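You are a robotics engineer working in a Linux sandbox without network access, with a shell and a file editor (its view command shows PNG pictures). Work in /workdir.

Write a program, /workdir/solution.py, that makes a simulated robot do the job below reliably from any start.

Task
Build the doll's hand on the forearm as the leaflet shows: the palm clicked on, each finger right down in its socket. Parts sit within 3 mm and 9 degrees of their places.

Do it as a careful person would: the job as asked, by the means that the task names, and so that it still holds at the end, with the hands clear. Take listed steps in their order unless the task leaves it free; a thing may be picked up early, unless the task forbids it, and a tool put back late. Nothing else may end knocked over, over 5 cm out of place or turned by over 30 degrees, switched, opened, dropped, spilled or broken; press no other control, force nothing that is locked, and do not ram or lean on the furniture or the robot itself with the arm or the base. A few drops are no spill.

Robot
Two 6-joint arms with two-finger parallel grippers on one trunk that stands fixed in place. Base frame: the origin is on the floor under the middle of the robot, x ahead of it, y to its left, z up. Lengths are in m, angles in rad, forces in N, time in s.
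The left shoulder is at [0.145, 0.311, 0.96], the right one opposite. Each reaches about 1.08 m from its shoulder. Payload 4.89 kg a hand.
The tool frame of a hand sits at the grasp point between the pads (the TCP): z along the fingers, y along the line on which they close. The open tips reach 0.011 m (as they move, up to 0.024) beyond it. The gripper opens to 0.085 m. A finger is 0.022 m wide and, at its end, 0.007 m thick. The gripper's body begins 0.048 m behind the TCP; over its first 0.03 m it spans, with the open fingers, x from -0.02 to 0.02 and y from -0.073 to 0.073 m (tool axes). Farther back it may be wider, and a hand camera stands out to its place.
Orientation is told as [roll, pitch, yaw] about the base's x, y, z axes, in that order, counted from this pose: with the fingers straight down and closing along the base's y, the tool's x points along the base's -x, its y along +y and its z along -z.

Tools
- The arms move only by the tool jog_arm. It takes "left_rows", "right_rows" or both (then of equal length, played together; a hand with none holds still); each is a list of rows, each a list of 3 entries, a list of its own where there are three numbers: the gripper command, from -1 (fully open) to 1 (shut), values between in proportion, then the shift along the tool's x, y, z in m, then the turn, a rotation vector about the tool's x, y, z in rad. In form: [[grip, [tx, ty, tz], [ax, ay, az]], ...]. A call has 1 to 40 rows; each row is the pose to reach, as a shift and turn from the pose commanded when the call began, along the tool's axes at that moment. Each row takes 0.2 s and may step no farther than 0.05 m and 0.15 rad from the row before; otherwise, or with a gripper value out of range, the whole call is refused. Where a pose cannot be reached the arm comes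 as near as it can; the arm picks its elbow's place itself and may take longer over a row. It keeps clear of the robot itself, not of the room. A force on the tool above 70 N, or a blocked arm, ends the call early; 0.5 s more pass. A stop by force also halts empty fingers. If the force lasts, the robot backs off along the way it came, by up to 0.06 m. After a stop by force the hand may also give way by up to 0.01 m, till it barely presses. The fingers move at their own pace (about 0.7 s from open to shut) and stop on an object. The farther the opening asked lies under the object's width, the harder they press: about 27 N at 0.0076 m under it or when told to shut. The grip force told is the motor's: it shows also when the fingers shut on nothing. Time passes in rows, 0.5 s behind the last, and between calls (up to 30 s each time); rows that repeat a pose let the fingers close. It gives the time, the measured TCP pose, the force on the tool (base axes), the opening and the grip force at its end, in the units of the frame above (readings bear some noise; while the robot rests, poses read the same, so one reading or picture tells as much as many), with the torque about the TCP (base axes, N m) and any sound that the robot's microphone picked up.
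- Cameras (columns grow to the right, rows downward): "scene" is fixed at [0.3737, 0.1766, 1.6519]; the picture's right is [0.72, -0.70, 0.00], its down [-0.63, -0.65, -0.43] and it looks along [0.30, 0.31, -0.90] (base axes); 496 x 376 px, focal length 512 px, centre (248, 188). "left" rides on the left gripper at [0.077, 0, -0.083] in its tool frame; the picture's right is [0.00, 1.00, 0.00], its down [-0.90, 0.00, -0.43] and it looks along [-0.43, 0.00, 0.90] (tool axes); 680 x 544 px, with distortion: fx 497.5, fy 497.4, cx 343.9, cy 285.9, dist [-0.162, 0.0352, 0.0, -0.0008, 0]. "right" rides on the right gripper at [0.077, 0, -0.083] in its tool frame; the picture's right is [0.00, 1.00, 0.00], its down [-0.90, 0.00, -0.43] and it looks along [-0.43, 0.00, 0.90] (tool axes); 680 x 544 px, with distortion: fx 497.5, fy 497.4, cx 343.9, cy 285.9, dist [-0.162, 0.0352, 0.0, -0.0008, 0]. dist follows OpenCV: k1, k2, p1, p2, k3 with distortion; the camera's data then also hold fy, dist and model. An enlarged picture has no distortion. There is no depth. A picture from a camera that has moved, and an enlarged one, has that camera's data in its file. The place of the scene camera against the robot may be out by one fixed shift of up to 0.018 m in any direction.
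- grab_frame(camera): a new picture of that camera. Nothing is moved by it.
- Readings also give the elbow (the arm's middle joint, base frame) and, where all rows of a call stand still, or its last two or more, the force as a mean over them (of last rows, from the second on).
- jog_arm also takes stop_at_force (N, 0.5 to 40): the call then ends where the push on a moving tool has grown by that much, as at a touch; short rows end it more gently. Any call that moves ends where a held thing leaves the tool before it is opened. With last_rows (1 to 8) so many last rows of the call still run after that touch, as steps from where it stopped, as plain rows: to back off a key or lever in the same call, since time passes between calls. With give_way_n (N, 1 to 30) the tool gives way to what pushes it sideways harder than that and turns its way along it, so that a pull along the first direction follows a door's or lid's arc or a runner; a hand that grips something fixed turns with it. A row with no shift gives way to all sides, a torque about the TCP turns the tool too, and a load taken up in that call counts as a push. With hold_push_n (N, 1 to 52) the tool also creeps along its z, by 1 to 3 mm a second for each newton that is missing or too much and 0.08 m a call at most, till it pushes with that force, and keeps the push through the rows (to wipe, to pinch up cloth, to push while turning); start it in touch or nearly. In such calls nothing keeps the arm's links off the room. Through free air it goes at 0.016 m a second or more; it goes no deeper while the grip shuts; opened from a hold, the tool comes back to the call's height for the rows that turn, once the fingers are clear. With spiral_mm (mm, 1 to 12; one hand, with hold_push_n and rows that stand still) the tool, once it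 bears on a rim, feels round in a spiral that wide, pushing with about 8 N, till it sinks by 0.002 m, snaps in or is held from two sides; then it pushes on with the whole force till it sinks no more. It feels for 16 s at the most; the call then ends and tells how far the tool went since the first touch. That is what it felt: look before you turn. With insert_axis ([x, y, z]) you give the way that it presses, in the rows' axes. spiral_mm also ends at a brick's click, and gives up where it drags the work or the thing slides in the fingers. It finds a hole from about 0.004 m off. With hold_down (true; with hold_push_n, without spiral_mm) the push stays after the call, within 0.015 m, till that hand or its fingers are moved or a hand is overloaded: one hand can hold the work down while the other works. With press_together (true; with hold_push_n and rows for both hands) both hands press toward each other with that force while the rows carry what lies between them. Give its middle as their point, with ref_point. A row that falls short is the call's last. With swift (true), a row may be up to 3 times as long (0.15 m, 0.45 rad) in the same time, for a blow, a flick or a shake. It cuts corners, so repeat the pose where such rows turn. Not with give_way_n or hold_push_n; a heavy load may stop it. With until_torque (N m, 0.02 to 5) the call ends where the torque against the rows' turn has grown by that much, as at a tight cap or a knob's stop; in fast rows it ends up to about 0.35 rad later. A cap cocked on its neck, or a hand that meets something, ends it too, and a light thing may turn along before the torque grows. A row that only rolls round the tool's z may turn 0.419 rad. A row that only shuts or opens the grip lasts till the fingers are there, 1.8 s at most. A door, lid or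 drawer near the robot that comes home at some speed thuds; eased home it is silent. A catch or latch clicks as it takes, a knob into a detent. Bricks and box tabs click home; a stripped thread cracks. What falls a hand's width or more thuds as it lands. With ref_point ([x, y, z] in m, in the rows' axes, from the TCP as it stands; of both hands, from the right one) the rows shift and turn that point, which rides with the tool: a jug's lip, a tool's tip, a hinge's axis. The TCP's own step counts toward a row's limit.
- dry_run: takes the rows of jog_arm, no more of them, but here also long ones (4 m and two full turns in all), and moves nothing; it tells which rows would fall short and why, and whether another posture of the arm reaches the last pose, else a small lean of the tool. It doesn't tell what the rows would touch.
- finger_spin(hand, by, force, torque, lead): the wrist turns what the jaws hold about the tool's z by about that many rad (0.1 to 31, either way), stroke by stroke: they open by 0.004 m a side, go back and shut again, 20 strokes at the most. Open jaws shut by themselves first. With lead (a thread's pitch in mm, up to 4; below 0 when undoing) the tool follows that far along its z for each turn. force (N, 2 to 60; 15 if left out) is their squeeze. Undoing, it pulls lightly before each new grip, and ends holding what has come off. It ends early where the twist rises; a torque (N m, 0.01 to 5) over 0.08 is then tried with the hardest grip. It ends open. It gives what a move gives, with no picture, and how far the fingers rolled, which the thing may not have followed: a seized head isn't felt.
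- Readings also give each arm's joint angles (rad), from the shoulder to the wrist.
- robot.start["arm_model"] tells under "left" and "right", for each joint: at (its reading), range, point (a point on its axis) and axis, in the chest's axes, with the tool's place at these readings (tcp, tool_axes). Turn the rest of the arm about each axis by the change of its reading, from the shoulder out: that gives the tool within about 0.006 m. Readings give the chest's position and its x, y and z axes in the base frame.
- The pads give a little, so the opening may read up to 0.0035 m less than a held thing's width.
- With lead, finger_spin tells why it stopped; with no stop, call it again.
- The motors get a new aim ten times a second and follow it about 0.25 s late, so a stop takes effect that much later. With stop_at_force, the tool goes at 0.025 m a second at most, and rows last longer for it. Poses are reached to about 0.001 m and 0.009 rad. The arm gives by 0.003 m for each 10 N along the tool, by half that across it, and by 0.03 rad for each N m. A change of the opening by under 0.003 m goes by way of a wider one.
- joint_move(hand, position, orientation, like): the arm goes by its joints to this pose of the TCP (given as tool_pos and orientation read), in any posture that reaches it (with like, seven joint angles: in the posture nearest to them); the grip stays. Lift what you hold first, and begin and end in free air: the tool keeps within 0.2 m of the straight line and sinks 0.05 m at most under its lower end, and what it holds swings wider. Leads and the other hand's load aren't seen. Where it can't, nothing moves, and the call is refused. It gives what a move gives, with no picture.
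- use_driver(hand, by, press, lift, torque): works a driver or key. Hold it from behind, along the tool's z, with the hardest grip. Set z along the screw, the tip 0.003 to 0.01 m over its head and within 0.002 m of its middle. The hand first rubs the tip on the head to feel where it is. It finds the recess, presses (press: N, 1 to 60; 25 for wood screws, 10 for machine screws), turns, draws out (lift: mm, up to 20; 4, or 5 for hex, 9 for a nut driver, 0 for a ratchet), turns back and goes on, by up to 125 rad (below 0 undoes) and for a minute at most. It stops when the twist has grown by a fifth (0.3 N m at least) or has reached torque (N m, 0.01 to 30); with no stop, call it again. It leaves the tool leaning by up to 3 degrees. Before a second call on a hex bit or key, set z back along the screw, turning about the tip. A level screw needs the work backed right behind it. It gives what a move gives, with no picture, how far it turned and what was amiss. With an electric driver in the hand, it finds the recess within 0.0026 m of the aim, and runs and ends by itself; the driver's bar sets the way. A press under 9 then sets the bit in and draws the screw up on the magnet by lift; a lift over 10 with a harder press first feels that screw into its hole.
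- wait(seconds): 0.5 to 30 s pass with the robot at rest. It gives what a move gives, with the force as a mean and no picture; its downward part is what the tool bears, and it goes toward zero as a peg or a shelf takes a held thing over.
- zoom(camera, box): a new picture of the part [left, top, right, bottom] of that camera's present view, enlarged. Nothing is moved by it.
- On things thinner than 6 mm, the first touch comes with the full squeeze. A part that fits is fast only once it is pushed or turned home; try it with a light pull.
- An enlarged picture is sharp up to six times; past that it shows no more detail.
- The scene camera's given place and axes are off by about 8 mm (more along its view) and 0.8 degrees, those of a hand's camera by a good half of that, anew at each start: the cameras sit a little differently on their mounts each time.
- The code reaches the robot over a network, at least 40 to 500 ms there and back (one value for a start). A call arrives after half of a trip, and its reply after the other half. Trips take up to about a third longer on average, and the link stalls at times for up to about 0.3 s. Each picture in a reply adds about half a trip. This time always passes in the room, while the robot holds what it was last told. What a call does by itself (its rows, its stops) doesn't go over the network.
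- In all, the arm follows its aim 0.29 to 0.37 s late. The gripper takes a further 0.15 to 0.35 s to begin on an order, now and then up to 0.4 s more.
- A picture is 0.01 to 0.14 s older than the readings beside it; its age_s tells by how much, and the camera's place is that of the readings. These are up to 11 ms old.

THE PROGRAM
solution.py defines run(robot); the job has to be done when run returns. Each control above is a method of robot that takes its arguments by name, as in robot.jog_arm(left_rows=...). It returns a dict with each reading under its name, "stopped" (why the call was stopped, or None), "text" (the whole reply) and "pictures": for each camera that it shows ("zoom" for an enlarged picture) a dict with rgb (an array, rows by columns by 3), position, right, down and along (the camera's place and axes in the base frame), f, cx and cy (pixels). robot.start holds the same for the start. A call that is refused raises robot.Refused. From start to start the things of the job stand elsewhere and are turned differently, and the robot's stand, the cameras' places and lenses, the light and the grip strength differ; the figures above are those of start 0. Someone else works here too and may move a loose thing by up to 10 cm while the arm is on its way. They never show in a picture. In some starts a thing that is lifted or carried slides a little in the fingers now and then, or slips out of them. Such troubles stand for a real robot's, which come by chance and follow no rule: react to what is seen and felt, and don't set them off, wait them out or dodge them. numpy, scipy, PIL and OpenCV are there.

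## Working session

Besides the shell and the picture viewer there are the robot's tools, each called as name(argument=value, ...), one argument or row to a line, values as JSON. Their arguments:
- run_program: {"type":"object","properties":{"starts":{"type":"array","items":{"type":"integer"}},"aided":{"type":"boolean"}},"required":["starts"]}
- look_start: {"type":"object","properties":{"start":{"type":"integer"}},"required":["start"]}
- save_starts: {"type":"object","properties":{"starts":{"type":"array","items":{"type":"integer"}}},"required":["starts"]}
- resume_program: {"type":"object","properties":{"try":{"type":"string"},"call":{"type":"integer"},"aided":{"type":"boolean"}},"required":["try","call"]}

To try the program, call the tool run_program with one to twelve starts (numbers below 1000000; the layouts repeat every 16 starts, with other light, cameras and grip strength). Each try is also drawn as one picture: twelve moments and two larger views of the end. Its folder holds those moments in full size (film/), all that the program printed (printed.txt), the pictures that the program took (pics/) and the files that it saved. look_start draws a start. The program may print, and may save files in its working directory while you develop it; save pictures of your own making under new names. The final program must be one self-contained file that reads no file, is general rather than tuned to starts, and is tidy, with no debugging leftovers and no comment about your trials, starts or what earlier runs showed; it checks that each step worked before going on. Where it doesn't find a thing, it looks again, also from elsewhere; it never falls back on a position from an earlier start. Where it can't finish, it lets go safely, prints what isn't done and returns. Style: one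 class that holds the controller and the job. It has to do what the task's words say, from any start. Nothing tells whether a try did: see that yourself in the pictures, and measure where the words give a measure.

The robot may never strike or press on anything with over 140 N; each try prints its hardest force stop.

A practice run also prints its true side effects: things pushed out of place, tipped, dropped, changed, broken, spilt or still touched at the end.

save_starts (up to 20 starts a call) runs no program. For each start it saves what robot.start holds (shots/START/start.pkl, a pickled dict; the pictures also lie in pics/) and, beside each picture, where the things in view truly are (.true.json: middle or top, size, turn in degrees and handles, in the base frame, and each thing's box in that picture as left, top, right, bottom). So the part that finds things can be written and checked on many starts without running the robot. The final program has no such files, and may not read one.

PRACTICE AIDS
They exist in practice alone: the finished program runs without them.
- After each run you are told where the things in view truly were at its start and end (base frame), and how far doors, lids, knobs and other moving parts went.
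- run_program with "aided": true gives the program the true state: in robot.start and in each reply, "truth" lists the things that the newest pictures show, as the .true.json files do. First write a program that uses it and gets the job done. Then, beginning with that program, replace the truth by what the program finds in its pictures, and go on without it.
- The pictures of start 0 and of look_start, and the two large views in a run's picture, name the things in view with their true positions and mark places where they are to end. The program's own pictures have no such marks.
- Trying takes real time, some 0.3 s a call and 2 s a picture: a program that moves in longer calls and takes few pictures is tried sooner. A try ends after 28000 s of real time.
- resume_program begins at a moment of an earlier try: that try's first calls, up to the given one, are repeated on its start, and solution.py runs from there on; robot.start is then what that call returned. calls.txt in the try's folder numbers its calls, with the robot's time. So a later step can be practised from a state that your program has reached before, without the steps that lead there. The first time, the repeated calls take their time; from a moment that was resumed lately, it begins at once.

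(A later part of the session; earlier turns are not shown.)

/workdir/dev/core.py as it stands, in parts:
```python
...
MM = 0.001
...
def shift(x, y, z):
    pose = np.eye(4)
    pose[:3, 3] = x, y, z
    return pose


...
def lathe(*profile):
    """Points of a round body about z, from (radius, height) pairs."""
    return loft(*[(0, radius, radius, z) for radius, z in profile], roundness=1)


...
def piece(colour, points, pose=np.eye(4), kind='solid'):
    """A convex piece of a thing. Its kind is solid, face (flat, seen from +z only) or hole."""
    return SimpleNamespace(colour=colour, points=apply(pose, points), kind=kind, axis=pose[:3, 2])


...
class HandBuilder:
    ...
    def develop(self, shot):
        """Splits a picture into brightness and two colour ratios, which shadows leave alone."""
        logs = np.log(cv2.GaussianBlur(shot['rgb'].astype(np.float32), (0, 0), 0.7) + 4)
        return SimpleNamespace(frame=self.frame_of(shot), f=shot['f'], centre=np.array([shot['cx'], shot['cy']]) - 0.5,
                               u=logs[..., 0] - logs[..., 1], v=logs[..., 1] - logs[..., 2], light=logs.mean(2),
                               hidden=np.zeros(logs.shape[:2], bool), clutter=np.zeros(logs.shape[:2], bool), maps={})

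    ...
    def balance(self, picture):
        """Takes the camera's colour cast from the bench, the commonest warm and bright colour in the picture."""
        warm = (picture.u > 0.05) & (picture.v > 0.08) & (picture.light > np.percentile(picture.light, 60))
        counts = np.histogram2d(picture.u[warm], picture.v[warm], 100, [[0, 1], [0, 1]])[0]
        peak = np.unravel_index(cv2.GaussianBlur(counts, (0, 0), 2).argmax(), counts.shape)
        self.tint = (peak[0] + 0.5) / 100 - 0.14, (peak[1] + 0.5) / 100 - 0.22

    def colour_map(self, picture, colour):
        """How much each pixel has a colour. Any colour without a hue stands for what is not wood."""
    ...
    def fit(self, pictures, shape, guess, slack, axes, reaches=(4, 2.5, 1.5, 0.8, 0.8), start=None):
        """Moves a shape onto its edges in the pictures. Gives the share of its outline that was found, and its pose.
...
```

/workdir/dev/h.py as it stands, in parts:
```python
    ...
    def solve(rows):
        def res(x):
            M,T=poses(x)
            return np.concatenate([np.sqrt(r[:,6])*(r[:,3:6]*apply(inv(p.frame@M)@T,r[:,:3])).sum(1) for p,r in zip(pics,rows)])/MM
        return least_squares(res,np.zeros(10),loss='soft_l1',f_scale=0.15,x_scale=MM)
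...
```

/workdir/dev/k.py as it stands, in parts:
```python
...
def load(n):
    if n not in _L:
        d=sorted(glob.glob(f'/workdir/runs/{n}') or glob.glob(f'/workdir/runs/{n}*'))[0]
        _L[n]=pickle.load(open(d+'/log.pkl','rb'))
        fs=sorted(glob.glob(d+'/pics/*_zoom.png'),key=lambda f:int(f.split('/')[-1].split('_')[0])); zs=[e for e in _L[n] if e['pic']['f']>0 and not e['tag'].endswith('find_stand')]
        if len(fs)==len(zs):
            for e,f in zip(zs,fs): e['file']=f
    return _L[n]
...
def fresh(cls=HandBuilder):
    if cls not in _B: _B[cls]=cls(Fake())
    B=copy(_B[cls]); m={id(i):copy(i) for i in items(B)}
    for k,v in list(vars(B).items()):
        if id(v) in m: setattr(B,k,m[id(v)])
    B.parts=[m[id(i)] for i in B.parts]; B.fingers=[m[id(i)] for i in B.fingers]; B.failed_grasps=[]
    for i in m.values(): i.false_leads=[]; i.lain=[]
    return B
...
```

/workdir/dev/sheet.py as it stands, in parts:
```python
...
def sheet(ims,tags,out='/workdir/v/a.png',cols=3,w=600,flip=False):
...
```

```bash
cd /workdir/dev; cat > w7.py <<'E'
from k import *
import os,k as K
def lean(d):
    fs=sorted(glob.glob(d+'/pics/*_zoom.png'),key=lambda f:int(f.split('/')[-1].split('_')[0]))[-3:]
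    B=fresh(); P=[]
    for f in fs:
        j=json.load(open(f[:-3]+'json')); j['rgb']=cv2.imread(f)[...,::-1].copy()
        P.append(B.develop(j))
    B.balance(P[0]); P=P[1:]
    A=np.zeros((3,3)); b=np.zeros(3)
    for p in P:
        g=cv2.blur(B.colour_map(p,'gold'),(121,121)); g[:120]=0; g[-120:]=0; g[:,:190]=0; g[:,-190:]=0
        r,c=np.unravel_index(g.argmax(),g.shape); ray=p.frame[:3,:3]@np.r_[([c,r]-p.centre)/p.f,1]; ray/=norm(ray)
        M=np.eye(3)-np.outer(ray,ray); A+=M; b+=M@p.frame[:3,3]
    mid=shift(*np.linalg.solve(A,b)); seat=mid@shift(0,0,-4*MM)
    band=[piece('gold',lathe((6.65,0.5),(6.65,7.5))),piece('gold',lathe((5.3,7.7)),kind='hole')]
    pl=[];qs=[]
    for p in P:
        q,pose=B.fit([p],band,seat,(4,4,4,20,20,0.1),mid,(5,4,3,2,1.2,0.8,0.8)); qs.append(q)
        pl.append(np.cross((p.frame-pose)[:3,3],pose[:3,2]))
    ax=np.cross(*pl); return np.degrees(np.arccos(abs(ax[2])/norm(ax))),min(qs)
pairs=[]
for d in sorted(glob.glob('/workdir/runs/03[4-8]*')):
    if not os.path.exists(d+'/dbg.txt'): continue
    ls=[l for l in open(d+'/dbg.txt') if 'PIC' in l or 'ring_lean [' in l]
    if 'ring_lean [' not in ls[-1]: continue
    m=re.search(r'\] ([\d.]+) .* true (\d+)',ls[-1]); a,q=lean(d); t=int(m[2]); pairs.append((min(t,180-t),float(m[1]),a))
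pairs=np.array(pairs); print(len(pairs),'true max',pairs[:,0].max(),'online err',np.abs(pairs[:,1]-pairs[:,0]).max(),'offline err mean/max',np.abs(pairs[:,2]-pairs[:,0]).mean(),np.abs(pairs[:,2]-pairs[:,0]).max())
for d in sorted(glob.glob('/workdir/runs/04[26]*')):
    if not d.endswith('143'): print(d[-3:],'%.1f (q %.2f)'%lean(d),end='; ')
E
python3 w7.py
```

```text
26 true max 6.0 online err 2.7 offline err mean/max 1.350038282051592 3.8125694031517954
140 0.7 (q 0.67); 141 2.7 (q 0.39); 142 4.8 (q 0.42); 144 3.1 (q 0.36); 145 6.7 (q 0.59); 146 1.7 (q 0.42); 147 3.3 (q 0.45); 148 2.7 (q 0.42); 149 2.6 (q 0.33); 150 1.7 (q 0.43); 151 3.8 (q 0.43); 152 5.7 (q 0.62); 153 5.9 (q 0.46); 154 4.7 (q 0.48); 155 2.2 (q 0.41); 156 0.6 (q 0.66); 157 3.0 (q 0.46); 158 3.8 (q 0.26); 159 2.0 (q 0.37); 160 4.5 (q 0.36); 161 5.2 (q 0.33); 162 2.3 (q 0.39); 163 3.0 (q 0.36); 
```

```bash
cd /workdir/dev; cat > w8.py <<'E'
import sys,glob,cv2,numpy as np
from sheet import sheet
ims=[];names=[]
for run,sl in (('046_start161',slice(-21,-5)),('042_start149',slice(-17,-5)),('042_start150',slice(-22,-10)),('042_start151',slice(8,16))):
    fs=sorted(glob.glob('/workdir/runs/'+run+'/pics/*_zoom.png'),key=lambda f:int(f.split('/')[-1].split('_')[0]))[sl]
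    ims+=[np.clip(cv2.imread(f)[...,::-1]*1.3,0,255).astype(np.uint8) for f in fs]; names+=[run[-3:]+':'+f.split('/')[-1][:3] for f in fs]
sheet(ims,names,cols=8,w=230,flip=True)
E
python3 w8.py; grep -nE "open\(|import |truth|print\(" ../solution.py; cmp core.py ../solution.py && echo same; ls -la /workdir/solution.py
```

```text
6:from copy import copy
7:from itertools import product, takewhile
8:from types import SimpleNamespace
10:import cv2
11:import numpy as np
12:from numpy.linalg import inv, norm
13:from scipy.optimize import least_squares
14:from scipy.spatial import ConvexHull
15:from scipy.spatial.transform import Rotation
1394:            print(f'Setback: {trouble}')
1419:            print('The hand is built.')
1421:            print(f'Stopped: {trouble}. Not done:', ', '.join(part.name for part in self.parts if not part.done))
same
-rw-r--r-- 1 agent agent 79365 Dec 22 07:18 /workdir/solution.py
```

View /workdir/v/a.png

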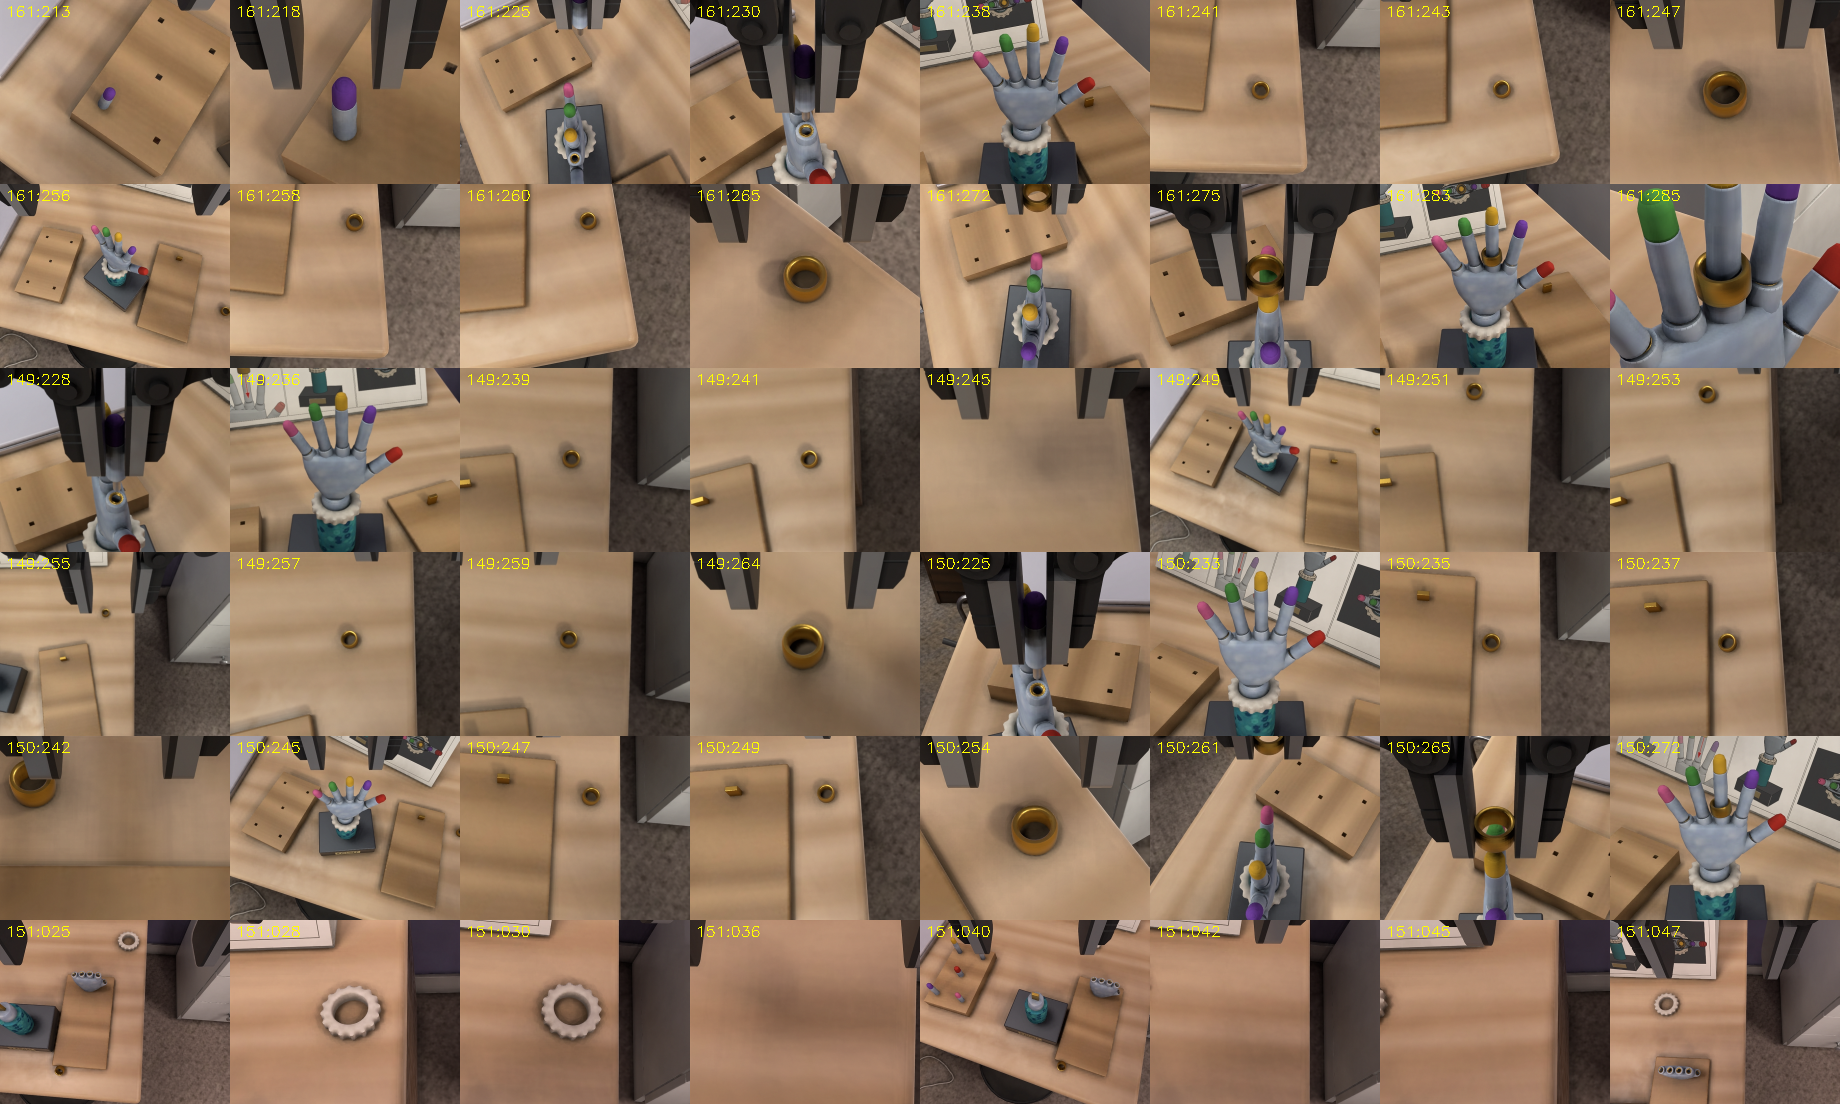

